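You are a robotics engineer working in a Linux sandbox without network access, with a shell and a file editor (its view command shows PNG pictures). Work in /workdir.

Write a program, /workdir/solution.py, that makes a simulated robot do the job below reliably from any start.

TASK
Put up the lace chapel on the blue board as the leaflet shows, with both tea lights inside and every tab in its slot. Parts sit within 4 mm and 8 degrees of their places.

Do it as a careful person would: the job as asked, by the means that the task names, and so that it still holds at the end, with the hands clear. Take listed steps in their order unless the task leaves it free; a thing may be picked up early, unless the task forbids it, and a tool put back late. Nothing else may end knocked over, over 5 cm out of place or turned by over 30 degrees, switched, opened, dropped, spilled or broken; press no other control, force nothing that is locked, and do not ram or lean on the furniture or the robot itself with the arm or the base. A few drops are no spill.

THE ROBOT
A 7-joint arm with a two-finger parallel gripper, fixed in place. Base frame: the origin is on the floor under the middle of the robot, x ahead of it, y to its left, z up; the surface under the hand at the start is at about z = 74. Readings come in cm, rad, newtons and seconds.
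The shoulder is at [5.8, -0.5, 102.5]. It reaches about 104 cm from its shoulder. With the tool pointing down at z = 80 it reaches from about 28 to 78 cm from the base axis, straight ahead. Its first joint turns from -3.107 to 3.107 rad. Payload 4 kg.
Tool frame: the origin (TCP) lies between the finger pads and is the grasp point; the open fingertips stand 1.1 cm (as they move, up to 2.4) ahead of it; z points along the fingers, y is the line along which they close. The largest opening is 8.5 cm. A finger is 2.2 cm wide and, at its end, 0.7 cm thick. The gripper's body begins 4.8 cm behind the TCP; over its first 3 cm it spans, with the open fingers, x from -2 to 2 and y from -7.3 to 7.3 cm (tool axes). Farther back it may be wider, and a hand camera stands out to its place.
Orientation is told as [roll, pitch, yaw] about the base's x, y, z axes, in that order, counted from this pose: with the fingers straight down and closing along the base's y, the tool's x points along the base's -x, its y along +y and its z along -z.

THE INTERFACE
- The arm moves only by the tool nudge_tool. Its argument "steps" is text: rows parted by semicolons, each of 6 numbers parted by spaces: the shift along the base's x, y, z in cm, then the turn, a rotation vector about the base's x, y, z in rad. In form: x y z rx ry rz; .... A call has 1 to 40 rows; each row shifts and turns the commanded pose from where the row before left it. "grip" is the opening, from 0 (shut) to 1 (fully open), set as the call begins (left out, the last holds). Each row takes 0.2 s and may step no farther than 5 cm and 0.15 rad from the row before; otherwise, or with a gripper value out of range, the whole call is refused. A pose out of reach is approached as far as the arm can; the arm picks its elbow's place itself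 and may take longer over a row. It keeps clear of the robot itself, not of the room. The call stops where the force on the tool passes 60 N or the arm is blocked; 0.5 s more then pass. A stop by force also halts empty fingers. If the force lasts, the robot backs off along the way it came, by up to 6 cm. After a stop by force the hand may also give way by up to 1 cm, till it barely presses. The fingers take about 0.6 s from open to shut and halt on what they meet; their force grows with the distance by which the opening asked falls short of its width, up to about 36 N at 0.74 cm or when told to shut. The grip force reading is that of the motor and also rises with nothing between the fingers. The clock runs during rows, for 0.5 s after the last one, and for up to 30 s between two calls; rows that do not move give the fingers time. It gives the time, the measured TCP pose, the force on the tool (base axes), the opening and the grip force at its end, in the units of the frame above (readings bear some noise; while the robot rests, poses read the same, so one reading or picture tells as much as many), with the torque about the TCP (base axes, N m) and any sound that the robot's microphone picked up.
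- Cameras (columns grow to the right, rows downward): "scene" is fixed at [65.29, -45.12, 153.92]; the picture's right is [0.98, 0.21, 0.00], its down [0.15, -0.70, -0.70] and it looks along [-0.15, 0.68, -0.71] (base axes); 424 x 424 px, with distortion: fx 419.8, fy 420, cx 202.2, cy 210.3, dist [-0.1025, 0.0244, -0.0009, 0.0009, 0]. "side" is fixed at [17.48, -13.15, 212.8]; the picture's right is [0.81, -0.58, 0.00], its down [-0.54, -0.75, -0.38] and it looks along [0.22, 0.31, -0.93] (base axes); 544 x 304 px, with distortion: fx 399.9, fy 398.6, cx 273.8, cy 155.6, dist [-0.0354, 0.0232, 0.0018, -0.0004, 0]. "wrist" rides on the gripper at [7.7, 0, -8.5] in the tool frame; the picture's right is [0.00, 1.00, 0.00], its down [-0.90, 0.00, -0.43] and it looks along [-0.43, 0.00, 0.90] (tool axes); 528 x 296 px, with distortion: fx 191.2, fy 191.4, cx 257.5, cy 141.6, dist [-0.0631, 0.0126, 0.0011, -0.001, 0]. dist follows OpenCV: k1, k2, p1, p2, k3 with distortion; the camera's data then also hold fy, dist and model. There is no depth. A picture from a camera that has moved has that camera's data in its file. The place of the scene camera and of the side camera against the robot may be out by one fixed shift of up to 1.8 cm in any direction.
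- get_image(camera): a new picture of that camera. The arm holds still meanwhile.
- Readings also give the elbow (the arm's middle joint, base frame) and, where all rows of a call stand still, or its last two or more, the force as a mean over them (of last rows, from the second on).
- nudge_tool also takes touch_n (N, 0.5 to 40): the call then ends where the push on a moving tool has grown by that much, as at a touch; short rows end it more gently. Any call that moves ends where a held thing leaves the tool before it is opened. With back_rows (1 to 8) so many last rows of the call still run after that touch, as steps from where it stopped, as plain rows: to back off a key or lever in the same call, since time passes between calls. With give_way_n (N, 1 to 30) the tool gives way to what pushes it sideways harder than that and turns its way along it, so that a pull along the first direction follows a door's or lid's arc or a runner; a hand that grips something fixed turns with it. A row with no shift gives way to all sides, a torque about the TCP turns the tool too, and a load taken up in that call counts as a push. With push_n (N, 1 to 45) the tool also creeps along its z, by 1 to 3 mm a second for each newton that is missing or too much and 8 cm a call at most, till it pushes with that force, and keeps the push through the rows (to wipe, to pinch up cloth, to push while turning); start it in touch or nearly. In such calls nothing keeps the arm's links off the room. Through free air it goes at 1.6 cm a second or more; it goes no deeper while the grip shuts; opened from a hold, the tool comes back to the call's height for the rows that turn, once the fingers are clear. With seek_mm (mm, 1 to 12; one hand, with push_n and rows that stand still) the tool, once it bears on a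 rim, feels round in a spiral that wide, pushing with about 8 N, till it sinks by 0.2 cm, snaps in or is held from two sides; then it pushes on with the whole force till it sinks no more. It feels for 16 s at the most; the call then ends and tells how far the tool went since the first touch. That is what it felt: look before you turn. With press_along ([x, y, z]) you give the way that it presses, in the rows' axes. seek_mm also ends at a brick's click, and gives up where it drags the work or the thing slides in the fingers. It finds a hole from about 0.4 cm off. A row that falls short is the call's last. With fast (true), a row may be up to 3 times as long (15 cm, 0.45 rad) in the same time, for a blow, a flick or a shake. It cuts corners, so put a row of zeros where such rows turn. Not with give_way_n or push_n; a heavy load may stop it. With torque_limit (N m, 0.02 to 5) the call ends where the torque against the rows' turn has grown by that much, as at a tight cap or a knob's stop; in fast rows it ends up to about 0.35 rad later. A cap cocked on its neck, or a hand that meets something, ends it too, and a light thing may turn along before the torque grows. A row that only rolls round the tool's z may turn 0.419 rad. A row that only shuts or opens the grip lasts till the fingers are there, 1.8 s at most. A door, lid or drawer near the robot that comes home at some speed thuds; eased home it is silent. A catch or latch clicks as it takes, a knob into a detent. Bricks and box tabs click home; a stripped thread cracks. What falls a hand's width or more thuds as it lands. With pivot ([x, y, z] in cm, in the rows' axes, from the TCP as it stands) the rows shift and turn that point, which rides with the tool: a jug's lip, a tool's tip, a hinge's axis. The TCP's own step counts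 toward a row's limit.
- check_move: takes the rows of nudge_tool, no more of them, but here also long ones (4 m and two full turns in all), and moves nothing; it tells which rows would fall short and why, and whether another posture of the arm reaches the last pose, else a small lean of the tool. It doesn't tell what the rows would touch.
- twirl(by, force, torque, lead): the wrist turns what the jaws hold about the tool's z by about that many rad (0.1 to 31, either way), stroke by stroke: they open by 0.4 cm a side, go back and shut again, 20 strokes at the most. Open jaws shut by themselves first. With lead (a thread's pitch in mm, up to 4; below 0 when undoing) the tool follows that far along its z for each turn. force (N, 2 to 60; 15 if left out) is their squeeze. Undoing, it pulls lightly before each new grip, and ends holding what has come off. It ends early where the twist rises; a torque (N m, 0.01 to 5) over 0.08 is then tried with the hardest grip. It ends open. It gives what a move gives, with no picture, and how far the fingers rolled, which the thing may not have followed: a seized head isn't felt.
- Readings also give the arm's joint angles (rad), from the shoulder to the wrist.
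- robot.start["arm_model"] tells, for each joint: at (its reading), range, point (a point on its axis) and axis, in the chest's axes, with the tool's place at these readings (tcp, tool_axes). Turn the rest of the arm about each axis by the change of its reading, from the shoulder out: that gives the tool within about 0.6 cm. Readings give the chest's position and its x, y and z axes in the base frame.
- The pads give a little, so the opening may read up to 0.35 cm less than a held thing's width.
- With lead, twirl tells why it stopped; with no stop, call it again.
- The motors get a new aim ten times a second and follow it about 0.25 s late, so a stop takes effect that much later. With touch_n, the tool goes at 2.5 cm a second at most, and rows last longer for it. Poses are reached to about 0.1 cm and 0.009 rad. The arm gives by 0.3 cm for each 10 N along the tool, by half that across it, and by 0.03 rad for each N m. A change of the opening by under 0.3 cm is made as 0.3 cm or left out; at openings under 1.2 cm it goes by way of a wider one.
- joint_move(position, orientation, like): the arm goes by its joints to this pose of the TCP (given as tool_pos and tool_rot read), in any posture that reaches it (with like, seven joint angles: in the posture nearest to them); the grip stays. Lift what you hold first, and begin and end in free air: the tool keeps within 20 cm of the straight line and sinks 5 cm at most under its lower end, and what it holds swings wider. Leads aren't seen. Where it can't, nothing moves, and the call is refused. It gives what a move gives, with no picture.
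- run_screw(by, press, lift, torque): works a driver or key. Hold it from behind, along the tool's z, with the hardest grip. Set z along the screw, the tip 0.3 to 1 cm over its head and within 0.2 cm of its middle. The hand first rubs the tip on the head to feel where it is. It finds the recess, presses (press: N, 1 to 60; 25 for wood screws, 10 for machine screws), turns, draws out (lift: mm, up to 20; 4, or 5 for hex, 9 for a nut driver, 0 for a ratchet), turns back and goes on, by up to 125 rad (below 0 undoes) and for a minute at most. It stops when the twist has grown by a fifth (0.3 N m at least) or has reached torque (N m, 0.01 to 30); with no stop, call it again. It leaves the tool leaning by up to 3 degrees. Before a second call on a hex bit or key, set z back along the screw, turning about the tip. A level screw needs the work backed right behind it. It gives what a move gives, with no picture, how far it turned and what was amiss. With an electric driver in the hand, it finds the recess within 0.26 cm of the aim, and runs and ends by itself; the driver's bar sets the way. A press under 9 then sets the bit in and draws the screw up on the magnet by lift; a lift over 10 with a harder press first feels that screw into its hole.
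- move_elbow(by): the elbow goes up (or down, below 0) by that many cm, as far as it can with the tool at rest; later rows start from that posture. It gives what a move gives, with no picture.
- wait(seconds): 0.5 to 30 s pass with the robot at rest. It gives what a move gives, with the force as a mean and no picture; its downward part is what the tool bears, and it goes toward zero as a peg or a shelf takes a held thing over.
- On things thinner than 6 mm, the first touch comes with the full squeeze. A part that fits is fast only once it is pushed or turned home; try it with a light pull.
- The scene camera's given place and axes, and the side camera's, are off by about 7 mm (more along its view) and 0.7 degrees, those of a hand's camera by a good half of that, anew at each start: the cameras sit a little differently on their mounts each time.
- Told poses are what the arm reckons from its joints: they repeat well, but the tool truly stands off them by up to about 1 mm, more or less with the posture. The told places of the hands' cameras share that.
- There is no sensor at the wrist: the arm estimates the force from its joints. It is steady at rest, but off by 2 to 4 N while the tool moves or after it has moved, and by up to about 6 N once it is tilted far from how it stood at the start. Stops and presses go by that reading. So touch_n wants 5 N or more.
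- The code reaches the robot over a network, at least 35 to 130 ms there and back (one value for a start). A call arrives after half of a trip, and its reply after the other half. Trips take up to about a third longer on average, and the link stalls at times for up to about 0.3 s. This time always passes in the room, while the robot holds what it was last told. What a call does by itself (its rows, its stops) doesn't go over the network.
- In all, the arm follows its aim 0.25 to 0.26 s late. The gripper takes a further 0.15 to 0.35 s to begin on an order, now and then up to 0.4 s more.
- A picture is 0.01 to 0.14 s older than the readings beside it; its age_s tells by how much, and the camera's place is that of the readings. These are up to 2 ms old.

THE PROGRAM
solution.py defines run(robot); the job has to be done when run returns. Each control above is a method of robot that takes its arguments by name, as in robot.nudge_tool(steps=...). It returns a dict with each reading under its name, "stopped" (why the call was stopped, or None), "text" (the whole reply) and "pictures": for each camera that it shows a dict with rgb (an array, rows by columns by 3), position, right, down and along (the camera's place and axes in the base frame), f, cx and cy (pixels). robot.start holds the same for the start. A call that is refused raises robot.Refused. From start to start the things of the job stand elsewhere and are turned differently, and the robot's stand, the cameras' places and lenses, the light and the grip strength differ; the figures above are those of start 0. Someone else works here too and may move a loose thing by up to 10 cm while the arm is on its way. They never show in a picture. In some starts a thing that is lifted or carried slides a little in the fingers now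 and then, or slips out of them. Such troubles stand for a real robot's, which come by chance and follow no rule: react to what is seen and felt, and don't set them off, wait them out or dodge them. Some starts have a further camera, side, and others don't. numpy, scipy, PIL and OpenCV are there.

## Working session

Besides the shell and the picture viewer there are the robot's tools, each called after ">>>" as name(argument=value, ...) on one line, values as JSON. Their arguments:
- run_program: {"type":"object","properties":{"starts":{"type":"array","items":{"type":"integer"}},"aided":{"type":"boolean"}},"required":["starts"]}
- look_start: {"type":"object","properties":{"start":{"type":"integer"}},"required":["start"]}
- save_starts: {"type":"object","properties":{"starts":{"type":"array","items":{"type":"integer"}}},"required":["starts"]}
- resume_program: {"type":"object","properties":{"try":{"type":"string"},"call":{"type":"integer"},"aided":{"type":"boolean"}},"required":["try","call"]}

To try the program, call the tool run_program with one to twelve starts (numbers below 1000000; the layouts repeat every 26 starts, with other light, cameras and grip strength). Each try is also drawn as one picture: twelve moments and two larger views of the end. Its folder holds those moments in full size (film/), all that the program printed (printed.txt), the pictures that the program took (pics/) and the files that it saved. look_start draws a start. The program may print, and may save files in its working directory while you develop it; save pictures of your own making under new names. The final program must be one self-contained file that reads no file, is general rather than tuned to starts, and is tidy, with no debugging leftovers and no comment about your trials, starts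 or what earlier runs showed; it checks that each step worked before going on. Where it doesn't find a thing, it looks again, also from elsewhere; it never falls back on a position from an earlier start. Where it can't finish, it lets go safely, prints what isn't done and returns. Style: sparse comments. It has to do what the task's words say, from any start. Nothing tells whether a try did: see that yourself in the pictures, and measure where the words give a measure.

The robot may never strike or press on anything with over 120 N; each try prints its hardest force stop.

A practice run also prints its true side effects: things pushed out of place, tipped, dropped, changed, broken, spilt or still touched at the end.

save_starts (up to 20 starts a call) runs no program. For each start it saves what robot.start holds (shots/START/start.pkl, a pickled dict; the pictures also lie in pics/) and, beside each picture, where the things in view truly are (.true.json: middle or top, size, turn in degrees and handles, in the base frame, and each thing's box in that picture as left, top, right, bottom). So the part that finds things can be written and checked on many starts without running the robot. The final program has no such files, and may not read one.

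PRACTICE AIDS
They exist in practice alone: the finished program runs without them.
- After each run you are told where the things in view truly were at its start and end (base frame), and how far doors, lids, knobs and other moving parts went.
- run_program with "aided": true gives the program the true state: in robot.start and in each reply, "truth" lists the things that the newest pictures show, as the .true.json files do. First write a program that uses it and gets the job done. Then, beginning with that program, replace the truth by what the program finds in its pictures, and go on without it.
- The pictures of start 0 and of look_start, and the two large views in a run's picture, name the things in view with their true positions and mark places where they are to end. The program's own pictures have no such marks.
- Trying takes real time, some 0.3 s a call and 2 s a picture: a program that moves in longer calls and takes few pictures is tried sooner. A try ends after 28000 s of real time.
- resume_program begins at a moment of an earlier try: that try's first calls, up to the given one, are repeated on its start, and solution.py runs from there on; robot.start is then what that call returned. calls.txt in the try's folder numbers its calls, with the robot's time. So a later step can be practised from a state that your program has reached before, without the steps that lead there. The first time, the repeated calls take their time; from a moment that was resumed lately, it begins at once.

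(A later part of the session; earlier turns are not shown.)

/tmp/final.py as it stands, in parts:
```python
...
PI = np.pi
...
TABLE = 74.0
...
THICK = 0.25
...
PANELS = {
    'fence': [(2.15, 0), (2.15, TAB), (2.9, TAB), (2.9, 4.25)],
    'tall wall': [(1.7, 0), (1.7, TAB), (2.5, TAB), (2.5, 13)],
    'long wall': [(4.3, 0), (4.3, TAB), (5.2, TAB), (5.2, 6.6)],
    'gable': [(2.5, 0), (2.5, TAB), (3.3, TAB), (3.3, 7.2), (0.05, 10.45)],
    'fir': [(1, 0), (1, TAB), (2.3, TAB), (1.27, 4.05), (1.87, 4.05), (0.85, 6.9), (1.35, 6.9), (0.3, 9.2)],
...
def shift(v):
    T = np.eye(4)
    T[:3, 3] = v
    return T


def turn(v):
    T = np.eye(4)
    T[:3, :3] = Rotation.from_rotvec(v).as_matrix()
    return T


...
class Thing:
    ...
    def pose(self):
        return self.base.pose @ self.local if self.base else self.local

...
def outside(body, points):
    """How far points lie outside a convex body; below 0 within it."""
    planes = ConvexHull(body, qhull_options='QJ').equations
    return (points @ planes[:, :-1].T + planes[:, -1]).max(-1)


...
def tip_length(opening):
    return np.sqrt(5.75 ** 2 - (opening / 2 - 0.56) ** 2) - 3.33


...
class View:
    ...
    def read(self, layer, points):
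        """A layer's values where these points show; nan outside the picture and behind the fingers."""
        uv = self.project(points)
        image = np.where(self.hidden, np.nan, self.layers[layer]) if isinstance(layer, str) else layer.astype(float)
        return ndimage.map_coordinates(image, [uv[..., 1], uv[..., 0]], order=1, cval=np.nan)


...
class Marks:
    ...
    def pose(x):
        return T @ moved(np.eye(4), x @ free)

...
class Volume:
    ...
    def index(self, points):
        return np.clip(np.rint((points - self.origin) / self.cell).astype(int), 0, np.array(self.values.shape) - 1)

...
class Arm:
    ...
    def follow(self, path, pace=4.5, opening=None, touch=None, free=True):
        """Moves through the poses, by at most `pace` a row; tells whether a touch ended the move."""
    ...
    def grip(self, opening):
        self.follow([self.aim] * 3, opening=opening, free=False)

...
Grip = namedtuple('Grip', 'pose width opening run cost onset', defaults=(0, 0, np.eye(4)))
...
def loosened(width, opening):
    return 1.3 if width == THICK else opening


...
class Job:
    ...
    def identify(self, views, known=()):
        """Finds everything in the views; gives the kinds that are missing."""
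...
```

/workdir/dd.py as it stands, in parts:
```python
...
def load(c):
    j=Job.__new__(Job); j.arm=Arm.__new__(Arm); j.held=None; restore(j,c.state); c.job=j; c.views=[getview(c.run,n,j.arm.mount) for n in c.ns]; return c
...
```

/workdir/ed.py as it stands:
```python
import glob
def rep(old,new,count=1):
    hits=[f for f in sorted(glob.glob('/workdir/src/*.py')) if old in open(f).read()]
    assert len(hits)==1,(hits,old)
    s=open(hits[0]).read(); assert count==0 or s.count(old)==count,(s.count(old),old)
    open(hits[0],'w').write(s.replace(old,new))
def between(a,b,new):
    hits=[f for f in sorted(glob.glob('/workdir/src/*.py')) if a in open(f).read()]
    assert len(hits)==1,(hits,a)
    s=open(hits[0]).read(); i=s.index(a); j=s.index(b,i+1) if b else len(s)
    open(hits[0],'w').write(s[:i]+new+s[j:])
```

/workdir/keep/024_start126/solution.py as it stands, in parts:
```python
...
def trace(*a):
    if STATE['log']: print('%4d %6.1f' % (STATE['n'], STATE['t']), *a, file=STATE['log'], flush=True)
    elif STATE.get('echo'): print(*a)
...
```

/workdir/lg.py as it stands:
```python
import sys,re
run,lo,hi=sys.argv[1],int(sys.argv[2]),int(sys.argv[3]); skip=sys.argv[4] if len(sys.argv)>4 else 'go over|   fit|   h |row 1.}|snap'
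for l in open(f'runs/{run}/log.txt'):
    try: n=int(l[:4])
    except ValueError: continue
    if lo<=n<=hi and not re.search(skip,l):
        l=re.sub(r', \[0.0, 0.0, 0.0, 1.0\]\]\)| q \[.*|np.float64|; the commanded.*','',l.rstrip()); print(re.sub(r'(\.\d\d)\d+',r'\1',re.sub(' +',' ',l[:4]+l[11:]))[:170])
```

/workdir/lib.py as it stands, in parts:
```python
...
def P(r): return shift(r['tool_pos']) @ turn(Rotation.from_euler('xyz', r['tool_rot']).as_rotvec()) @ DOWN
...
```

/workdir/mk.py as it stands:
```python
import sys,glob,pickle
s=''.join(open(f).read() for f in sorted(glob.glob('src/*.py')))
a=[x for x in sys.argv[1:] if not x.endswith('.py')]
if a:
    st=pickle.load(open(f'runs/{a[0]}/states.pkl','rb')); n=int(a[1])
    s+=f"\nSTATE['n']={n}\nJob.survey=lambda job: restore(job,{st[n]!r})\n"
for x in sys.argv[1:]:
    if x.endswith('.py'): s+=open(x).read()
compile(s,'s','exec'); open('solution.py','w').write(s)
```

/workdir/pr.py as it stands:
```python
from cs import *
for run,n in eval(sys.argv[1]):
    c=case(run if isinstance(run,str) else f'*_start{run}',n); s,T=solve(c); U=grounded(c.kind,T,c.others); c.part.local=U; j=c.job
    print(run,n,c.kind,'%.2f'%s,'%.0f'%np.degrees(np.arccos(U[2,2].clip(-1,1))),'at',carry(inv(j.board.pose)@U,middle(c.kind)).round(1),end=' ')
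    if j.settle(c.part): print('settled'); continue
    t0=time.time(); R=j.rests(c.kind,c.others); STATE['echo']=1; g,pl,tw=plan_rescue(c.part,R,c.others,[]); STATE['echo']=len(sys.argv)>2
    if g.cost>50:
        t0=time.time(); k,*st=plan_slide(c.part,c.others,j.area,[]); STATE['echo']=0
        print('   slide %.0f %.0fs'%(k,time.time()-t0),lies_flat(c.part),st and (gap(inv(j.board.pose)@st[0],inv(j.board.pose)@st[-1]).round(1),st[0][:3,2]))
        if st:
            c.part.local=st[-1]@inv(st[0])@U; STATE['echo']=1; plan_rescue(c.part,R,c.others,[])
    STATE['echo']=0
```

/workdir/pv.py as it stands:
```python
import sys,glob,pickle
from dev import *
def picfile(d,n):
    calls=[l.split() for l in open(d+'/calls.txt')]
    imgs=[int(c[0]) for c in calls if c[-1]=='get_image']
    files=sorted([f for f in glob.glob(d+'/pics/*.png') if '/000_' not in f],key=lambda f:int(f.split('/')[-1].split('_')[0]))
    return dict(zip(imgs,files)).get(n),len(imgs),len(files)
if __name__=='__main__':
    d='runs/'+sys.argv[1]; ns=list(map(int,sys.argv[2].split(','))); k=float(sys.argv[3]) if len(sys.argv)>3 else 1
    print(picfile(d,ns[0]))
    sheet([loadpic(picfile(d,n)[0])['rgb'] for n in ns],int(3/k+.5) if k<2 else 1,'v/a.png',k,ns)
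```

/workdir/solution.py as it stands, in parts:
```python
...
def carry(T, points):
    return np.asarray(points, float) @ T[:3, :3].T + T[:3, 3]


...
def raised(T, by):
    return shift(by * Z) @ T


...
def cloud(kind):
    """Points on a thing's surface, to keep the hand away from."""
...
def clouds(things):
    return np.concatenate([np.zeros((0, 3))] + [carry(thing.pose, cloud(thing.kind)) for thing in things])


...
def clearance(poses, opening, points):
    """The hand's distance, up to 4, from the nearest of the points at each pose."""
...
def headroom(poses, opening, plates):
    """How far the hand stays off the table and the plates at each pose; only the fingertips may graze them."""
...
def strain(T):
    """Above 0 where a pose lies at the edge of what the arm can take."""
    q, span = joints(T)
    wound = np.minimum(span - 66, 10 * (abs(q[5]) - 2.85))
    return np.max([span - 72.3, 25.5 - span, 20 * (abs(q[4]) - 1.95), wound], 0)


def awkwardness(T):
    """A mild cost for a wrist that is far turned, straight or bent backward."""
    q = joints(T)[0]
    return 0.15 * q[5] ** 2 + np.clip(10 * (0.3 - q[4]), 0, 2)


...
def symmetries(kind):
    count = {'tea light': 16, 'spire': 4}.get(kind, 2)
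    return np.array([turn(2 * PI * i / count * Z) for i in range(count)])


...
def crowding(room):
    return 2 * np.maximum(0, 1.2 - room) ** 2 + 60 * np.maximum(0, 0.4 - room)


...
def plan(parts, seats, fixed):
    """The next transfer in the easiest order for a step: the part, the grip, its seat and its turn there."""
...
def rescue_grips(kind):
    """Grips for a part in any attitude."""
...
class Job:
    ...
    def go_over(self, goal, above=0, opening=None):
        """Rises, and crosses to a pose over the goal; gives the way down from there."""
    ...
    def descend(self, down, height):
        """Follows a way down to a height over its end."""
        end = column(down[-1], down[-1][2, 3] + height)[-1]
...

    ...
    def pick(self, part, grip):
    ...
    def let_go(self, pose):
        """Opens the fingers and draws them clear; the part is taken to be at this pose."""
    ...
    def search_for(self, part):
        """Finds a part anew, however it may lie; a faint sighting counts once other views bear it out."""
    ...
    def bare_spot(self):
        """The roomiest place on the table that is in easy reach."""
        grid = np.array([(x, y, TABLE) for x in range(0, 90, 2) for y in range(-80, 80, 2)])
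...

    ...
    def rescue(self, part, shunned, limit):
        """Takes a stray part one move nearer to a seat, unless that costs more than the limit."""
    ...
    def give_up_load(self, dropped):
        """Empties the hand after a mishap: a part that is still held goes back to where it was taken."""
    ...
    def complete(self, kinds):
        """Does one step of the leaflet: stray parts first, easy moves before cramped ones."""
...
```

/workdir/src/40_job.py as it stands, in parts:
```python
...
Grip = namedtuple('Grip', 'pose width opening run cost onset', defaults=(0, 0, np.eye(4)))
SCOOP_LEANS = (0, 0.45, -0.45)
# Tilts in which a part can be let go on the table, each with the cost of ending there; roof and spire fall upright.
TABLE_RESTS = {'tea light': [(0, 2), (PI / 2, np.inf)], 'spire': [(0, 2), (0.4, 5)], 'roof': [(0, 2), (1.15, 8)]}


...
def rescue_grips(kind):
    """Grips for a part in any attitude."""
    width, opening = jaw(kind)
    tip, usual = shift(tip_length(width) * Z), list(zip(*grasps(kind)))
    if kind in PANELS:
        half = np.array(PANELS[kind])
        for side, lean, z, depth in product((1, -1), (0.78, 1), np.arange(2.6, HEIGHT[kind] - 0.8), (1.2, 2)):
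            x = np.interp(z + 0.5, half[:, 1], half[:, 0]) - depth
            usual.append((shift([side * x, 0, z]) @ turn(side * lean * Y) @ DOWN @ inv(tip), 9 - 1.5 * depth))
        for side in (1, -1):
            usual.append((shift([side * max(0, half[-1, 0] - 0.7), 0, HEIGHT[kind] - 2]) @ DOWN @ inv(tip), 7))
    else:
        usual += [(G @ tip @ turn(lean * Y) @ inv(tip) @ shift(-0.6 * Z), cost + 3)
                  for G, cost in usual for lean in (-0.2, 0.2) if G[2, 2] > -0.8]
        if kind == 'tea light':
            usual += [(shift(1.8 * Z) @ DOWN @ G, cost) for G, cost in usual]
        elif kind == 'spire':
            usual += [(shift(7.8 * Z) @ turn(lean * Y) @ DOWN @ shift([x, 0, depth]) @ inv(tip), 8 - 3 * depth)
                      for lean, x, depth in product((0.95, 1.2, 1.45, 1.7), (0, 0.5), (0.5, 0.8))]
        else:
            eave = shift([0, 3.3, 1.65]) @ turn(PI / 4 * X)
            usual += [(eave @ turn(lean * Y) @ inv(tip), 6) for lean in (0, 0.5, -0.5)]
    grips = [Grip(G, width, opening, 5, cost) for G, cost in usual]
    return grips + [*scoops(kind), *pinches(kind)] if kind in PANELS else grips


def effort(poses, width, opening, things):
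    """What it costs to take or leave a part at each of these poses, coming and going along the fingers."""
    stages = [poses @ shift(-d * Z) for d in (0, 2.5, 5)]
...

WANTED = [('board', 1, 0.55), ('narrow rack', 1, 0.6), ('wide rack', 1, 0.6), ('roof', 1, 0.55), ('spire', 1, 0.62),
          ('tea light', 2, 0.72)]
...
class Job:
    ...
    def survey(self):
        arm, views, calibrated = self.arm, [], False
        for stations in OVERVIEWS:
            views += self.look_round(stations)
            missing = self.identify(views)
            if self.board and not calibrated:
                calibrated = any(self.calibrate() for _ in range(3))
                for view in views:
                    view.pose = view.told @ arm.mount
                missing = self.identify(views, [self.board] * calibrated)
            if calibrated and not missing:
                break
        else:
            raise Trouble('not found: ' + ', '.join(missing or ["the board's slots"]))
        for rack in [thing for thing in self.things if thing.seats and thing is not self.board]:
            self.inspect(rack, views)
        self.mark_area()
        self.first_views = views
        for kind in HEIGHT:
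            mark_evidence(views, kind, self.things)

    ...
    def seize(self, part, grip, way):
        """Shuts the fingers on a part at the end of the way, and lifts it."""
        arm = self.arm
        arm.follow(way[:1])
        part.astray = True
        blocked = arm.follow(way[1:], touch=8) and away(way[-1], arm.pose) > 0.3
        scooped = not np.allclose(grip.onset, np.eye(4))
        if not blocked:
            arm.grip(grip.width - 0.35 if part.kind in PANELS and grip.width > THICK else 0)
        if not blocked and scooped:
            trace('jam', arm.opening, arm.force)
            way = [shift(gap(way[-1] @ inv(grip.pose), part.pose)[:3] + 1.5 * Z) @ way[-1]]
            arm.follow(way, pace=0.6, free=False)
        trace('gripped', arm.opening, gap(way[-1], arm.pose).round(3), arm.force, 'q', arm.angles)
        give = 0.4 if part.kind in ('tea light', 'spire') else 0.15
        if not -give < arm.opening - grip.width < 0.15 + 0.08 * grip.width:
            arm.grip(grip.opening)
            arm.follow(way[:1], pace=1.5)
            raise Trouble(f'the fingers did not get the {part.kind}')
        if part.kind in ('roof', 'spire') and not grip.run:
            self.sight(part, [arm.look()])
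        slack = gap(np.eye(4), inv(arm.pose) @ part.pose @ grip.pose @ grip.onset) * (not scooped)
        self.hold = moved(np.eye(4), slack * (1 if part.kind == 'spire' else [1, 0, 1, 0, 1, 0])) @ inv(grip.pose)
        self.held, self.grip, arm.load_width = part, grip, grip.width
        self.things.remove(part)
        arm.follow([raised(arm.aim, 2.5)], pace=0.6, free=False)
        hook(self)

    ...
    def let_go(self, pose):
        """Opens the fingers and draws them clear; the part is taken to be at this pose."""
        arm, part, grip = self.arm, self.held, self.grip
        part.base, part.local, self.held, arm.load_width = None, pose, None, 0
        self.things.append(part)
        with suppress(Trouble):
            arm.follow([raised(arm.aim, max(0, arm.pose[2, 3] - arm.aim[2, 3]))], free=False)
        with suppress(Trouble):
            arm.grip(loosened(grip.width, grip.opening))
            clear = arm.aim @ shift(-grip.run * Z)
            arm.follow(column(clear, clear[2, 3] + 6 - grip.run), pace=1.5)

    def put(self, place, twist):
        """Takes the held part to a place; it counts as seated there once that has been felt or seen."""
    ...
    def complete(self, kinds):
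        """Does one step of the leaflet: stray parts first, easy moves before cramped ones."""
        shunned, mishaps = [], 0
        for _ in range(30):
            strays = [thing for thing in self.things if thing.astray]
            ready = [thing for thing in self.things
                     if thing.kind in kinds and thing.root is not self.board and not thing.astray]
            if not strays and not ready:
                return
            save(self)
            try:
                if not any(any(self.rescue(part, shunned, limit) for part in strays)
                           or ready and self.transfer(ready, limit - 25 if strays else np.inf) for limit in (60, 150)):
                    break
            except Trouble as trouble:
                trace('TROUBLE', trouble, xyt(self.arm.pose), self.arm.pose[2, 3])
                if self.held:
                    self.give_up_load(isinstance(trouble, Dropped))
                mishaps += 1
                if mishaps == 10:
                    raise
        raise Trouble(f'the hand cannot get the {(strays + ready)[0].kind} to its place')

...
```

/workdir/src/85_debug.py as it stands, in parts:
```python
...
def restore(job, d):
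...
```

```bash
cd /workdir && python3 - <<'E'
from ed import *
rep("""('wide rack', 1, 0.6), ('roof', 1, 0.55), ('spire', 1, 0.62),""","""('wide rack', 1, 0.6), ('spire', 1, 0.68), ('roof', 1, 0.42),""")
rep("""            missing = self.identify(views)
""","""            missing = self.identify(views, [self.board] * calibrated)
""")
rep("for _ in range(30):","for _ in range(50):")
rep("""            arm.grip(loosened(grip.width, grip.opening))
""","""            arm.grip(loosened(grip.width, grip.opening))
            if part.kind == 'roof' and 0.2 < pose[2, 2] < 0.6:
                # The loose fingers tip a roof that stands on one eave over its balance.
                arm.follow([shift(-2.5 * pose[:3, 2]) @ arm.aim], pace=0.5, free=False)
""")
E
rm -f v/a.png; python3 sv.py "[('033_start344',384),('033_start344',596)]" 90 o; python3 pr.py "[('033_start344',384),('033_start344',596)]" 1
```

```text
384 spire 1.55 [42.955 42.884 79.096] [ 0.31   0.804 -0.507] 
596 spire 1.46 [43.335 45.376 77.578] [ 0.554  0.778 -0.296] 
033_start344 384 spire 1.55 120 at [ 15.1 -12.4   3.5] RESCUE cost 1000.0 = pick 1000.0 (own 0.0) put 0.0 then 0.0 w (1.45, 3.2) at [-0.  -0.   9.3] dir [ 0.  0. -1.] to spire board
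   slide [0.46 0.89 0.  ] 2 0 False cost 0.0 then 1000.0
   slide [0.46 0.89 0.  ] 3.6 0 False cost 0.0 then 1000.0
   slide [-0.89  0.46  0.  ] 2 0 False cost 0.0 then 1000.0
   slide [ 0.89 -0.46  0.  ] 2 0 False cost 0.0 then 1000.0
   slide [ 0.89 -0.46  0.  ] 3.6 0 False cost 0.0 then 1000.0
   slide 76 1s False (array([-4.4, -1.4,  0. ,  0. ,  0. ,  0. ]), array([-0., -0., -1.]))
RESCUE cost 1000.0 = pick 1000.0 (own 0.0) put 0.0 then 0.0 w (1.45, 3.2) at [-0.  -0.   9.3] dir [ 0.  0. -1.] to spire board
033_start344 596 spire 1.46 107 at [ 16.1 -14.9   2.6] RESCUE cost 1000.0 = pick 1000.0 (own 0.0) put 0.0 then 0.0 w (1.45, 3.2) at [-0.  -0.   9.3] dir [ 0.  0. -1.] to spire board
   slide [-0.61 -0.8   0.  ] 2 0 False cost 67.9 then 72.1
   slide [ 0.8  -0.61  0.  ] 2 0 False cost 0.0 then 207.7
   slide [ 0.8  -0.61  0.  ] 3.6 0 False cost 0.0 then 195.3
   slide [0.61 0.8  0.  ] 2 0 False cost 0.0 then 1000.0
   slide 76 0s False (array([-4.5, -0.7,  0. ,  0. ,  0. ,  0. ]), array([-0., -0., -1.]))
RESCUE cost 1000.0 = pick 1000.0 (own 0.0) put 0.0 then 0.0 w (1.45, 3.2) at [-0.  -0.   9.3] dir [ 0.  0. -1.] to spire board
```

View /workdir/v/a.png

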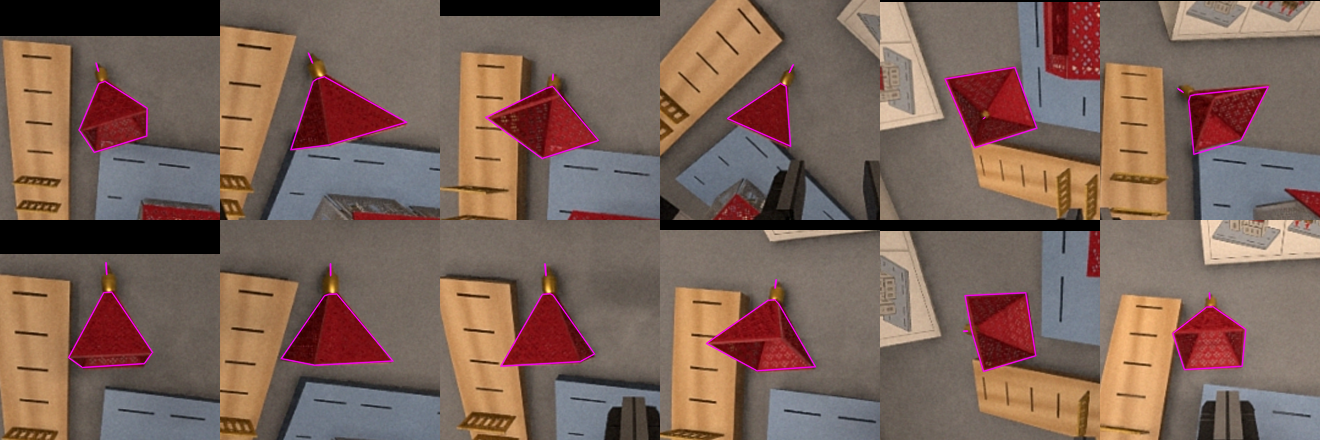

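```bash
cd /workdir && python3 - <<'E'
from ed import *
rep("""'spire': [(0, 2), (0.4, 5)], 'roof': [(0, 2), (1.15, 8)]}""","""'spire': [(0, 2), (0.4, 5), (1.87, np.inf)],
               'roof': [(0, 2), (1.15, 8)]}""")
rep("""    grips = [Grip(G, width, opening, 5, cost) for G, cost in usual]
""","""    grips = [Grip(G, width, opening, 5, cost) for G, cost in usual]
    if kind in EAVES:
        spot, slope = EAVES[kind]
        grips += [Grip(shift(spot) @ turn(slope * X) @ turn(lean * Y) @ shift(-tip_length(THICK) * Z), THICK, 1.3, 5, 6)
                  for lean in (0, 0.5, -0.5)]
""")
rep("""        else:
            eave = shift([0, 3.3, 1.65]) @ turn(PI / 4 * X)
            usual += [(eave @ turn(lean * Y) @ inv(tip), 6) for lean in (0, 0.5, -0.5)]
""","")
rep("""SCOOP_LEANS = (0, 0.45, -0.45)
""","""SCOOP_LEANS = (0, 0.45, -0.45)
# Where the fingertips hold a sloping side from its lower edge, and how far that side is off the upright.
EAVES = {'roof': ((0, 3.3, 1.65), PI / 4), 'spire': ((0, 2.85, 1.55), 0.46)}
""")
rep("give = 0.4 if part.kind in ('tea light', 'spire') else 0.15","give = 0.15 if part.kind in PANELS or grip.width == THICK else 0.4")
E
python3 pr.py "[('033_start344',384),('033_start344',596),('033_start366',603)]"; ls -t x | head; cat $(ls -t x/*.py | sed -n 2,3p)
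```

```text
033_start344 384 spire 1.55 120 at [ 15.1 -12.4   3.5] RESCUE cost 24.9 = pick 6.9 (own 6.0) put 1.4 then 16.6 w (0.25, 1.3) at [-1.2  3.8 -0.3] dir [ 0.48 -0.39  0.79] to table table
033_start344 596 spire 1.46 107 at [ 16.1 -14.9   2.6] RESCUE cost 26.6 = pick 8.6 (own 6.0) put 1.4 then 16.6 w (0.25, 1.3) at [-1.2  3.8 -0.3] dir [ 0.48 -0.39  0.79] to table table
033_start366 603 roof 1.80 126 at [-24.7 -32.2   3.2] RESCUE cost 17.2 = pick 6.1 (own 6.0) put 3.1 then 8.0 w (0.25, 1.3) at [ 0.  5. -0.] dir [ 0.   -0.71  0.71] to table table
slip.py
side.py
drag.py
tea.py
layout.py
pinch.py
lay.py
rescue.py
drops.py
survey.py
def _build(job):
    for kind in ('spire','roof'):
        try:
            parts=[t for t in job.things if t.kind==kind]; seats=[s for s in job.board.seats if s.kind==kind]
            part,grip,seat,tw=plan(parts,seats,[t for t in job.things if t not in parts]); job.pick(part,grip)
            R=turn(1.3*X); R=raised(R,1.0-carry(R,cloud(kind))[:,2].min()); spot=job.bare_spot()
            Ts=np.array([spot@turn(a*Z)@shift(3*Y)@R@S@inv(job.hold) for a in np.arange(16)*PI/8 for S in symmetries(kind)])
            k=effort(Ts,*jaw(kind),job.things,1.5); T=Ts[k.argmin()]; trace('LAY',kind,k.min())
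            if k.min()>50: job.give_up_load(False); part.astray=False; continue
            job.descend(job.go_over(T,5),0); job.grip=job.grip._replace(run=5); job.let_go(T@job.hold)
            job.arm.robot.get_image(camera='scene')
            job.complete(()); trace('DONE',kind,part.pose.round(2).tolist())
        except Trouble as t:
            trace('GAVE UP',t); part.astray=False
Job.build=_build

def _build(job):
    rng=np.random.default_rng(int(abs(job.board.pose[0,3])*1e6))
    for kind,spot in (('fir',(12,0)),('fence',(-8,-3)),('tall wall',None)):
        try:
            parts=[t for t in job.things if t.kind==kind]; seats=[s for s in job.board.seats if s.kind==kind]
            part,grip,seat,tw=plan(parts,seats,[t for t in job.things if t not in parts]); job.pick(part,grip)
            p=carry(job.board.pose,[*spot,DECK+2]) if spot else job.bare_spot()[:3,3]+2*Z
            T=job.arm.aim@turn(0.3*X); T=shift(p-(T@job.hold)[:3,3])@T
            job.descend(job.go_over(T,5),0); job.let_go(T@job.hold)
            job.search_for(part); others=[t for t in job.things if t is not part]
            for i in range(3):
                old=part.pose; c=carry(old,middle(kind)); a=rng.uniform(0,2*PI); way=np.array([np.cos(a),np.sin(a),0]); spin=rng.choice([0,.7,-.7]); L=rng.choice([2,4])
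                if not lies_flat(part): break
                moves=[shift(c+s*L*way)@turn(s*spin*Z)@shift(-c) for s in np.linspace(0,1,4)]
                st=np.array(touches(part,way,[]))[[0,1,3][i]::5]; stroke=np.array([m@st for m in moves]); k=np.max([effort(q,0,0,others) for q in stroke],0)
                if k.min()>30: continue
                job.slide(part,list(stroke[:,k.argmin()])); b0=job.board.pose; job.search_for(part)
                trace('DRAG',kind,'z %.1f slope %.0f'%(c[2]-74,np.degrees(np.arccos(min(1,abs(old[2,1]))))),'lean',[0,.3,.6][i],'want',(L*way)[:2].round(1),spin,'got',(carry(part.pose,middle(kind))-c).round(1),gap(old,part.pose)[3:].round(2),'board',xyt(inv(b0)@job.board.pose))
        except Trouble as t: trace('DRAG trouble',t)
Job.build=_build
```

```bash
cd /workdir && cat > x/side.py <<'E'
def _build(job):
    for kind in ('spire','roof'):
        try:
            parts=[t for t in job.things if t.kind==kind]; seats=[s for s in job.board.seats if s.kind==kind]
            part,grip,seat,tw=plan(parts,seats,[t for t in job.things if t not in parts]); job.pick(part,grip)
            R=turn(1.4*X); R=raised(R,0.3-carry(R,cloud(kind))[:,2].min()); spot=job.bare_spot()
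            Ts=np.array([spot@turn(a*Z)@shift(3*Y)@R@S@inv(job.hold) for a in np.arange(16)*PI/8 for S in symmetries(kind)])
            k=20*strain(Ts).clip(0)+20*strain(raised(Ts,5)).clip(0)+awkwardness(Ts)+crowding(np.minimum(*[clearance(Ts@shift(-d*Z),3.2,clouds(job.things)) for d in(0,5)])-.5)-300*headroom(Ts,3.2,[]).clip(None,0)
            T=Ts[k.argmin()]; trace('LAY',kind,k.min())
            if k.min()>20: job.give_up_load(False); part.astray=False; continue
            job.descend(job.go_over(T,5),0); job.grip=job.grip._replace(run=5); job.let_go(T@job.hold)
            if kind=='spire':
                job.search_for(part)
                sh=[part.pose@S@g.pose for S in symmetries(kind) for g in rescue_grips(kind) if g.width>1 and g.pose[2,2]>-.7]*5
                job.rescue(part,sh,150)
            job.complete(()); trace('DONE',kind,part.pose.round(2).tolist())
        except Trouble as t:
            trace('GAVE UP',t); part.astray=False
            if job.held: job.give_up_load(False)
Job.build=_build
E
python3 mk.py x/side.py; sed -i 's/for _ in range(50):/for _ in range(6):/' solution.py; grep -c "range(6):" solution.py
```

```text
1
```

>>> run_program(starts=[389,366,344,323,300,357], aided=true)

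```text
start 389: the program ran to its end; ended at 152 s after 103 calls; force stops 0; side effects: none; picture: runs/034_start389/film.png
truly, at the start (base frame, cm): blue slotted board middle [60.0, 23.2, 75.1], turned -125.0 degrees; lace fence middle [35.1, 29.7, 76.8], turned -45.0 degrees; lace fence middle [37.8, 32.4, 76.8], turned -45.0 degrees; lace fence middle [40.5, 35.0, 76.8], turned -45.0 degrees; lace fence middle [43.2, 37.7, 76.8], turned -45.0 degrees; tall lace wall middle [46.0, 40.5, 81.1], turned -45.0 degrees; tall lace wall middle [48.7, 43.2, 81.1], turned -45.0 degrees; tall lace wall middle [51.4, 45.8, 81.1], turned -45.0 degrees; tall lace wall middle [54.1, 48.5, 81.1], turned -45.0 degrees; lace fir middle [67.2, -6.2, 79.2], turned -44.0 degrees; lace fir middle [69.8, -3.4, 79.2], turned -44.0 degrees; lace fir middle [72.5, -0.7, 79.2], turned -44.0 degrees; long lace wall middle [75.1, 2.0, 77.9], turned -44.0 degrees; long lace wall middle [77.7, 4.8, 77.9], turned -44.0 degrees; lace gable middle [80.4, 7.5, 79.9], turned -44.0 degrees; lace gable middle [83.0, 10.3, 79.9], turned -44.0 degrees
truly, at the end (base frame, cm): blue slotted board middle [60.0, 23.2, 75.1], turned -125.0 degrees; lace fence middle [35.1, 29.7, 76.8], turned -45.0 degrees; lace fence middle [37.8, 32.4, 76.8], turned -45.0 degrees; lace fence middle [40.5, 35.0, 76.8], turned -45.0 degrees; lace fence middle [43.2, 37.7, 76.8], turned -45.0 degrees; tall lace wall middle [46.0, 40.5, 81.1], turned -45.0 degrees; tall lace wall middle [48.7, 43.2, 81.1], turned -45.0 degrees; tall lace wall middle [51.4, 45.8, 81.1], turned -45.0 degrees; tall lace wall middle [54.1, 48.5, 81.1], turned -45.0 degrees; lace fir middle [67.2, -6.2,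 79.2], turned -44.0 degrees; lace fir middle [69.8, -3.4, 79.2], turned -44.0 degrees; lace fir middle [72.5, -0.7, 79.2], turned -44.0 degrees; long lace wall middle [75.1, 2.0, 77.9], turned -44.0 degrees; long lace wall middle [77.7, 4.8, 77.9], turned -44.0 degrees; lace gable middle [80.4, 7.5, 79.9], turned -44.0 degrees; lace gable middle [83.0, 10.3, 79.9], turned -44.0 degrees
Not in place: 2 x tea light, 2 x long wall, 2 x gable, 4 x tall wall, 1 x spire, 1 x roof, 4 x fence, 3 x fir

start 366: the program ran to its end; ended at 159 s after 104 calls; force stops 0; side effects: none; picture: runs/034_start366/film.png
truly, at the start (base frame, cm): blue slotted board middle [61.3, 10.5, 75.1], turned -123.0 degrees; lace fence middle [30.3, 21.8, 76.8], turned -45.0 degrees; lace fence middle [33.0, 24.5, 76.8], turned -45.0 degrees; lace fence middle [35.7, 27.2, 76.8], turned -45.0 degrees; lace fence middle [38.4, 29.9, 76.8], turned -45.0 degrees; tall lace wall middle [41.2, 32.7, 81.1], turned -45.0 degrees; tall lace wall middle [43.9, 35.4, 81.1], turned -45.0 degrees; tall lace wall middle [46.5, 38.1, 81.1], turned -45.0 degrees; tall lace wall middle [49.2, 40.7, 81.1], turned -45.0 degrees; lace fir middle [65.6, -16.3, 79.2], turned -50.0 degrees; lace fir middle [68.5, -13.8, 79.2], turned -50.0 degrees; lace fir middle [71.4, -11.4, 79.2], turned -50.0 degrees; long lace wall middle [74.3, -8.9, 77.9], turned -50.0 degrees; long lace wall middle [77.2, -6.5, 77.9], turned -50.0 degrees; lace gable middle [80.1, -4.0, 79.9], turned -50.0 degrees; lace gable middle [83.0, -1.6, 79.9], turned -50.0 degrees
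truly, at the end (base frame, cm): blue slotted board middle [61.3, 10.5, 75.1], turned -123.0 degrees; lace fence middle [30.3, 21.8, 76.8], turned -45.0 degrees; lace fence middle [33.0, 24.5, 76.8], turned -45.0 degrees; lace fence middle [35.7, 27.2, 76.8], turned -45.0 degrees; lace fence middle [38.4, 29.9, 76.8], turned -45.0 degrees; tall lace wall middle [41.2, 32.7, 81.1], turned -45.0 degrees; tall lace wall middle [43.9, 35.4, 81.1], turned -45.0 degrees; tall lace wall middle [46.5, 38.1, 81.1], turned -45.0 degrees; tall lace wall middle [49.2, 40.7, 81.1], turned -45.0 degrees; lace fir middle [65.6, -16.3, 79.2], turned -50.0 degrees; lace fir middle [68.5, -13.8, 79.2], turned -50.0 degrees; lace fir middle [71.4, -11.4, 79.2], turned -50.0 degrees; long lace wall middle [74.3, -8.9, 77.9], turned -50.0 degrees; long lace wall middle [77.2, -6.5, 77.9], turned -50.0 degrees; lace gable middle [80.1, -4.0, 79.9], turned -50.0 degrees; lace gable middle [83.0, -1.6, 79.9], turned -50.0 degrees
Not in place: 2 x tea light, 2 x long wall, 2 x gable, 4 x tall wall, 1 x spire, 1 x roof, 4 x fence, 3 x fir

start 344: the program ran to its end; ended at 174 s after 103 calls; force stops 0; side effects: none; picture: runs/034_start344/film.png
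truly, at the start (base frame, cm): blue slotted board middle [45.5, 25.8, 75.1], turned 134.0 degrees; lace fence middle [22.3, 36.8, 76.8], turned -45.0 degrees; lace fence middle [25.0, 39.5, 76.8], turned -45.0 degrees; lace fence middle [27.7, 42.2, 76.8], turned -45.0 degrees; lace fence middle [30.4, 44.9, 76.8], turned -45.0 degrees; tall lace wall middle [33.1, 47.7, 81.1], turned -45.0 degrees; tall lace wall middle [35.8, 50.3, 81.1], turned -45.0 degrees; tall lace wall middle [38.5, 53.0, 81.1], turned -45.0 degrees; tall lace wall middle [41.2, 55.7, 81.1], turned -45.0 degrees; lace fir middle [61.7, 4.4, 79.2], turned -38.0 degrees; lace fir middle [64.0, 7.4, 79.2], turned -38.0 degrees; lace fir middle [66.4, 10.4, 79.2], turned -38.0 degrees; long lace wall middle [68.7, 13.4, 77.9], turned -38.0 degrees; long lace wall middle [71.0, 16.4, 77.9], turned -38.0 degrees; lace gable middle [73.4, 19.4, 79.9], turned -38.0 degrees; lace gable middle [75.7, 22.4, 79.9], turned -38.0 degrees
truly, at the end (base frame, cm): blue slotted board middle [45.5, 25.8, 75.1], turned 134.0 degrees; lace fence middle [22.3, 36.8, 76.8], turned -45.0 degrees; lace fence middle [25.0, 39.5, 76.8], turned -45.0 degrees; lace fence middle [27.7, 42.2, 76.8], turned -45.0 degrees; lace fence middle [30.4, 44.9, 76.8], turned -45.0 degrees; tall lace wall middle [33.1, 47.7, 81.1], turned -45.0 degrees; tall lace wall middle [35.8, 50.3, 81.1], turned -45.0 degrees; tall lace wall middle [38.5, 53.0, 81.1], turned -45.0 degrees; tall lace wall middle [41.2, 55.7, 81.1], turned -45.0 degrees; lace fir middle [61.7, 4.4, 79.2], turned -38.0 degrees; lace fir middle [64.0, 7.4, 79.2], turned -38.0 degrees; lace fir middle [66.4, 10.4, 79.2], turned -38.0 degrees; long lace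 wall middle [68.7, 13.4, 77.9], turned -38.0 degrees; long lace wall middle [71.0, 16.4, 77.9], turned -38.0 degrees; lace gable middle [73.4, 19.4, 79.9], turned -38.0 degrees; lace gable middle [75.7, 22.4, 79.9], turned -38.0 degrees
Not in place: 2 x tea light, 2 x long wall, 2 x gable, 4 x tall wall, 1 x spire, 1 x roof, 4 x fence, 3 x fir

start 323: the program ran to its end; ended at 132 s after 80 calls; force stops 0; side effects: none; picture: runs/034_start323/film.png
truly, at the start (base frame, cm): blue slotted board middle [63.2, 21.0, 75.1], turned 52.0 degrees; lace fence middle [37.4, 27.6, 76.8], turned -53.0 degrees; lace fence middle [40.4, 29.9, 76.8], turned -53.0 degrees; lace fence middle [43.5, 32.1, 76.8], turned -53.0 degrees; lace fence middle [46.5, 34.4, 76.8], turned -53.0 degrees; tall lace wall middle [49.7, 36.8, 81.1], turned -53.0 degrees; tall lace wall middle [52.7, 39.0, 81.1], turned -53.0 degrees; tall lace wall middle [55.8, 41.3, 81.1], turned -53.0 degrees; tall lace wall middle [58.8, 43.6, 81.1], turned -53.0 degrees; lace fir middle [66.1, -3.1, 79.2], turned -47.0 degrees; lace fir middle [68.9, -0.5, 79.2], turned -47.0 degrees; lace fir middle [71.7, 2.1, 79.2], turned -47.0 degrees; long lace wall middle [74.5, 4.7, 77.9], turned -47.0 degrees; long lace wall middle [77.3, 7.3, 77.9], turned -47.0 degrees; lace gable middle [80.1, 9.8, 79.9], turned -47.0 degrees; lace gable middle [82.8, 12.4, 79.9], turned -47.0 degrees
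truly, at the end (base frame, cm): blue slotted board middle [63.2, 21.0, 75.1], turned 52.0 degrees; lace fence middle [37.4, 27.6, 76.8], turned -53.0 degrees; lace fence middle [40.4, 29.9, 76.8], turned -53.0 degrees; lace fence middle [43.5, 32.1, 76.8], turned -53.0 degrees; lace fence middle [46.5, 34.4, 76.8], turned -53.0 degrees; tall lace wall middle [49.7, 36.8, 81.1], turned -53.0 degrees; tall lace wall middle [52.7, 39.0, 81.1], turned -53.0 degrees; tall lace wall middle [55.8, 41.3, 81.1], turned -53.0 degrees; tall lace wall middle [58.8, 43.6, 81.1], turned -53.0 degrees; lace fir middle [66.1, -3.1, 79.2], turned -47.0 degrees; lace fir middle [68.9, -0.5, 79.2], turned -47.0 degrees; lace fir middle [71.7, 2.1, 79.2], turned -47.0 degrees; long lace wall middle [74.5, 4.7, 77.9], turned -47.0 degrees; long lace wall middle [77.3, 7.3, 77.9], turned -47.0 degrees; lace gable middle [80.1, 9.8, 79.9], turned -47.0 degrees; lace gable middle [82.8, 12.4, 79.9], turned -47.0 degrees
Not in place: 2 x tea light, 2 x long wall, 2 x gable, 4 x tall wall, 1 x spire, 1 x roof, 4 x fence, 3 x fir

start 300: the program ran to its end; ended at 139 s after 82 calls; force stops 0; side effects: none; picture: runs/034_start300/film.png
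truly, at the start (base frame, cm): blue slotted board middle [47.7, -35.3, 75.1], turned 5.0 degrees; lace fence middle [32.9, -6.8, 76.8], turned -116.0 degrees; lace fence middle [36.3, -8.5, 76.8], turned -116.0 degrees; lace fence middle [39.7, -10.1, 76.8], turned -116.0 degrees; lace fence middle [43.2, -11.7, 76.8], turned -116.0 degrees; tall lace wall middle [46.7, -13.4, 81.1], turned -116.0 degrees; tall lace wall middle [50.1, -15.1, 81.1], turned -116.0 degrees; tall lace wall middle [53.6, -16.7, 81.1], turned -116.0 degrees; tall lace wall middle [57.0, -18.4, 81.1], turned -116.0 degrees; lace fir middle [37.5, -53.8, 79.2], turned -96.0 degrees; lace fir middle [41.3, -54.2, 79.2], turned -96.0 degrees; lace fir middle [45.0, -54.6, 79.2], turned -96.0 degrees; long lace wall middle [48.8, -55.0, 77.9], turned -96.0 degrees; long lace wall middle [52.6, -55.4, 77.9], turned -96.0 degrees; lace gable middle [56.4, -55.8, 79.9], turned -96.0 degrees; lace gable middle [60.2, -56.2, 79.9], turned -96.0 degrees
truly, at the end (base frame, cm): blue slotted board middle [47.7, -35.3, 75.1], turned 5.0 degrees; lace fence middle [32.9, -6.8, 76.8], turned -116.0 degrees; lace fence middle [36.3, -8.5, 76.8], turned -116.0 degrees; lace fence middle [39.7, -10.1, 76.8], turned -116.0 degrees; lace fence middle [43.2, -11.7, 76.8], turned -116.0 degrees; tall lace wall middle [46.7, -13.4, 81.1], turned -116.0 degrees; tall lace wall middle [50.1, -15.1, 81.1], turned -116.0 degrees; tall lace wall middle [53.6, -16.7, 81.1], turned -116.0 degrees; tall lace wall middle [57.0, -18.4, 81.1], turned -116.0 degrees; lace fir middle [37.5, -53.8, 79.2], turned -96.0 degrees; lace fir middle [41.3, -54.2, 79.2], turned -96.0 degrees; lace fir middle [45.0, -54.6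, 79.2], turned -96.0 degrees; long lace wall middle [48.8, -55.0, 77.9], turned -96.0 degrees; long lace wall middle [52.6, -55.4, 77.9], turned -96.0 degrees; lace gable middle [56.4, -55.8, 79.9], turned -96.0 degrees; lace gable middle [60.2, -56.2, 79.9], turned -96.0 degrees
Not in place: 2 x tea light, 2 x long wall, 2 x gable, 4 x tall wall, 1 x spire, 1 x roof, 4 x fence, 3 x fir

start 357: the program ran to its end; ended at 165 s after 103 calls; force stops 0; side effects: none; picture: runs/034_start357/film.png
truly, at the start (base frame, cm): blue slotted board middle [59.0, 30.8, 75.1], turned -23.0 degrees; lace fence middle [27.3, 32.5, 76.8], turned -44.0 degrees; lace fence middle [29.9, 35.2, 76.8], turned -44.0 degrees; lace fence middle [32.5, 38.0, 76.8], turned -44.0 degrees; lace fence middle [35.2, 40.7, 76.8], turned -44.0 degrees; tall lace wall middle [37.9, 43.6, 81.1], turned -44.0 degrees; tall lace wall middle [40.5, 46.3, 81.1], turned -44.0 degrees; tall lace wall middle [43.2, 49.0, 81.1], turned -44.0 degrees; tall lace wall middle [45.8, 51.8, 81.1], turned -44.0 degrees; lace fir middle [64.7, -1.0, 79.2], turned -49.0 degrees; lace fir middle [67.6, 1.5, 79.2], turned -49.0 degrees; lace fir middle [70.5, 4.0, 79.2], turned -49.0 degrees; long lace wall middle [73.4, 6.5, 77.9], turned -49.0 degrees; long lace wall middle [76.3, 9.0, 77.9], turned -49.0 degrees; lace gable middle [79.1, 11.4, 79.9], turned -49.0 degrees; lace gable middle [82.0, 13.9, 79.9], turned -49.0 degrees
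truly, at the end (base frame, cm): blue slotted board middle [59.0, 30.8, 75.1], turned -23.0 degrees; lace fence middle [27.3, 32.5, 76.8], turned -44.0 degrees; lace fence middle [29.9, 35.2, 76.8], turned -44.0 degrees; lace fence middle [32.5, 38.0, 76.8], turned -44.0 degrees; lace fence middle [35.2, 40.7, 76.8], turned -44.0 degrees; tall lace wall middle [37.9, 43.6, 81.1], turned -44.0 degrees; tall lace wall middle [40.5, 46.3, 81.1], turned -44.0 degrees; tall lace wall middle [43.2, 49.0, 81.1], turned -44.0 degrees; tall lace wall middle [45.8, 51.8, 81.1], turned -44.0 degrees; lace fir middle [64.7, -1.0, 79.2], turned -49.0 degrees; lace fir middle [67.6, 1.5, 79.2], turned -49.0 degrees; lace fir middle [70.5, 4.0, 79.2], turned -49.0 degrees; long lace wall middle [73.4, 6.5, 77.9], turned -49.0 degrees; long lace wall middle [76.3, 9.0, 77.9], turned -49.0 degrees; lace gable middle [79.1, 11.4, 79.9], turned -49.0 degrees; lace gable middle [82.0, 13.9, 79.9], turned -49.0 degrees
Not in place: 2 x tea light, 2 x long wall, 2 x gable, 4 x tall wall, 1 x spire, 1 x roof, 4 x fence, 3 x fir
```

```bash
cd /workdir && grep -h -E "LAY|DONE|GAVE|TROUBLE|RESCUE|^ +(13|3.) .*(roof|spire) \[\(" runs/034_*/log.txt | cut -c1-150
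```

```text
  13   24.3 spire [(0.9, [36.33, 15.17, 26.36]), (0.55, [55.5, 9.0, 59.01])]
  13   24.3 roof [(0.66, [52.33, 9.33, 143.81]), (0.52, [53.67, 9.33, 156.99])]
  31   52.8 spire [(0.89, [37.0, 15.17, 26.36]), (0.56, [55.83, 8.67, 62.45])]
  31   52.8 roof [(0.85, [52.67, 9.33, 147.82]), (0.56, [53.0, 10.67, 131.78])]
  58  112.2 LAY spire 306.5830294207783
  79  135.2 GAVE UP the roof was moved
  13   24.3 spire [(0.73, [14.83, 45.5, 75.06]), (0.54, [35.67, 49.17, 72.77])]
  13   24.3 roof [(0.73, [35.67, 46.67, 68.75]), (0.65, [35.33, 45.33, 68.75])]
  30   49.0 spire [(0.85, [16.5, 45.17, 72.77]), (0.62, [37.5, 49.5, 72.19])]
  30   49.0 roof [(0.85, [37.33, 46.0, 68.75]), (0.59, [38.0, 47.67, 69.9])]
  56  105.5 LAY spire 293.59673252630455
  77  128.3 GAVE UP the roof was moved
  13   24.9 spire [(0.84, [16.5, 52.17, 77.35]), (0.58, [30.5, 68.5, 46.41])]
  13   24.9 roof [(0.77, [32.33, 65.33, 139.23]), (0.55, [31.67, 63.33, 112.3])]
  30   49.1 spire [(0.84, [16.83, 52.33, 79.64]), (0.59, [30.33, 68.5, 49.85])]
  30   49.1 roof [(0.8, [32.33, 65.67, 139.23]), (0.55, [31.67, 63.67, 112.3])]
  58  119.1 LAY spire 400.8292080743938
  84  151.6 LAY roof 174.42976714923478
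  13   23.3 spire [(0.84, [19.83, 50.17, 84.22]), (0.58, [29.17, 61.5, 64.17])]
  13   23.3 roof [(0.82, [31.67, 59.33, 156.99]), (0.57, [30.33, 60.0, 156.99])]
  30   49.3 spire [(0.82, [20.17, 50.0, 87.66]), (0.57, [28.83, 59.5, 64.74])]
  30   49.3 roof [(0.81, [32.0, 59.0, 156.99]), (0.54, [30.33, 59.67, 156.99])]
  58  112.8 LAY spire 86.23327456600907
  84  143.5 LAY roof 67.89908429754752
  13   24.8 spire [(0.89, [43.0, 16.83, 41.83]), (0.58, [42.5, 16.0, 47.56])]
  13   24.8 roof [(0.8, [41.0, 52.0, 32.66]), (0.53, [42.67, 53.0, 32.66])]
  30   49.6 spire [(0.9, [42.67, 17.0, 38.39]), (0.56, [43.0, 54.17, 35.52])]
  30   49.6 roof [(0.78, [41.0, 51.67, 32.66]), (0.5, [41.67, 49.33, 65.32])]
  59  109.2 LAY spire 209.71175588563636
  85  139.2 LAY roof 118.39132209291694
  13   23.2 spire [(0.82, [33.67, 47.17, 20.05]), (0.6, [61.5, 64.5, 86.52])]
  13   23.2 roof [(0.52, [59.67, 63.0, 23.49]), (0.51, [57.67, 61.67, 32.66])]
  32   50.6 spire [(0.86, [34.0, 47.5, 18.91]), (0.63, [62.5, 64.83, 84.22])]
  32   50.6 roof [(0.59, [58.67, 62.67, 23.49]), (0.52, [60.67, 63.33, 23.49])]
  58  102.9 LAY spire 150.201514030749
  84  131.9 LAY roof 100.34646408899088
```

```bash
cd /workdir && python3 lg.py 034_start300 72 80 | cut -c1-150; python3 lg.py 034_start323 72 80 | cut -c1-150; python3 - <<'E'
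from ed import *
rep("('spire', 1, 0.68)","('spire', 1, 0.62)")
s=open('x/side.py').read()
a=s.index("            R=turn(1.4*X)"); b=s.index("            if k.min()>20")
s=s[:a]+"""            P=clouds(job.things); grid=np.array([(x,y,TABLE) for x in range(0,90,4) for y in range(-80,80,4)])
            grid=grid[(KDTree(P[:,:2]).query(grid[:,:2])[0]>6)&(outside(job.area,grid[:,:2])<-3)]
            R=turn(1.35*X); R=raised(R,1.5-carry(R,cloud(kind))[:,2].min())
            Ts=np.array([shift(g)@turn(a*Z)@shift(3*Y)@R@S@inv(job.hold) for g in grid for a in np.arange(16)*PI/8 for S in symmetries(kind)])
            Ts=Ts[(strain(Ts)<0)&(strain(raised(Ts,8))<0)&(headroom(Ts,3.2,[])>0)]
            k=awkwardness(Ts)+crowding(np.minimum(*[clearance(Ts@shift(-d*Z),3.2,P) for d in(0,5)]))
            T=Ts[k.argmin()]; trace('LAY',kind,k.min(),len(Ts))
"""+s[b:]
s=s.replace("job.pick(part,grip)","\n            try: job.pick(part,grip)\n            except Trouble: part,grip,seat,tw=plan(parts,seats,[t for t in job.things if t not in parts]); job.pick(part,grip)").replace("; \n","\n")
open('x/side.py','w').write(s)
E
cat > t15.py <<'E'
from lib import *
for st in (389,366,344,323,300,357):
    S0=pickle.load(open(f'runs/033_start{st}/states.pkl','rb')); job=Job.__new__(Job); job.arm=Arm.__new__(Arm)
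    for kind in('spire','roof'):
        restore(job,S0[min(S0)])
        parts=[t for t in job.things if t.kind==kind]; seats=[s for s in job.board.seats if s.kind==kind]
        part,grip,seat,tw=plan(parts,seats,[t for t in job.things if t not in parts]); job.hold=inv(grip.pose); job.things.remove(part)
        s=open('x/side.py').read(); s=s[s.index("            P=clouds"):s.index("            if k.min()>20")]
        import textwrap; STATE['echo']=1; exec(textwrap.dedent(s)); STATE['echo']=0
E
python3 t15.py
```

```text
 74 plan cost 0.2
 77 sight roof n 78 support 17.1 share 1.00 [ 52.77 9.11 149.01] moved [-0.1 0.03 0.17]
 79 sight roof n 6 support 0.0 share 0.03 [ 52.76 9.12 147.49] moved [ 0.01 0. -1.51]
 79 others [([53.03, 8.94, 141.37], [12.0, 0.0, 0.03]), ([49.79, 4.14, 150.65], [76.0, 17.65, 0.95]), ([49.57, 4.28, 150.37], [50.0, 4.54, 0.3]), ([51
 79 GAVE UP the roof was moved
 72 plan cost 0.0
 75 sight roof n 75 support 15.6 share 1.00 [37.2 45.84 69.51] moved [-0.04 0.01 -0.08]
 77 sight roof n 1 support 0.0 share 0.05 [37.18 45.85 69.24] moved [ 0. 0.03 -0.27]
 77 others [([37.91, 46.32, 118.49], [10.0, 1.51, 0.12]), ([37.42, 50.89, 69.41], [40.0, 0.0, 0.12]), ([37.99, 52.4, 69.39], [61.0, 10.08, 1.0]), ([36
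 77 GAVE UP the roof was moved
LAY spire 0.10721650295318598 134
LAY roof 0.05184867694122001 139
LAY spire 0.10743493835407793 309
LAY roof 0.07712827130102065 244
LAY spire 0.09453356845797982 353
LAY roof 0.057685591509835966 308
LAY spire 0.1111436800957784 240
LAY roof 0.07746004964786683 328
LAY spire 0.14534013400725246 279
LAY roof 0.1435519411918664 356
LAY spire 0.03569881612427277 372
LAY roof 0.07678938334879244 305
```

```bash
cd /workdir && python3 mk.py x/side.py; sed -i 's/for _ in range(50):/for _ in range(6):/' solution.py; python3 -c "import ast;ast.parse(open('solution.py').read())"
```

```text
(no output)
```

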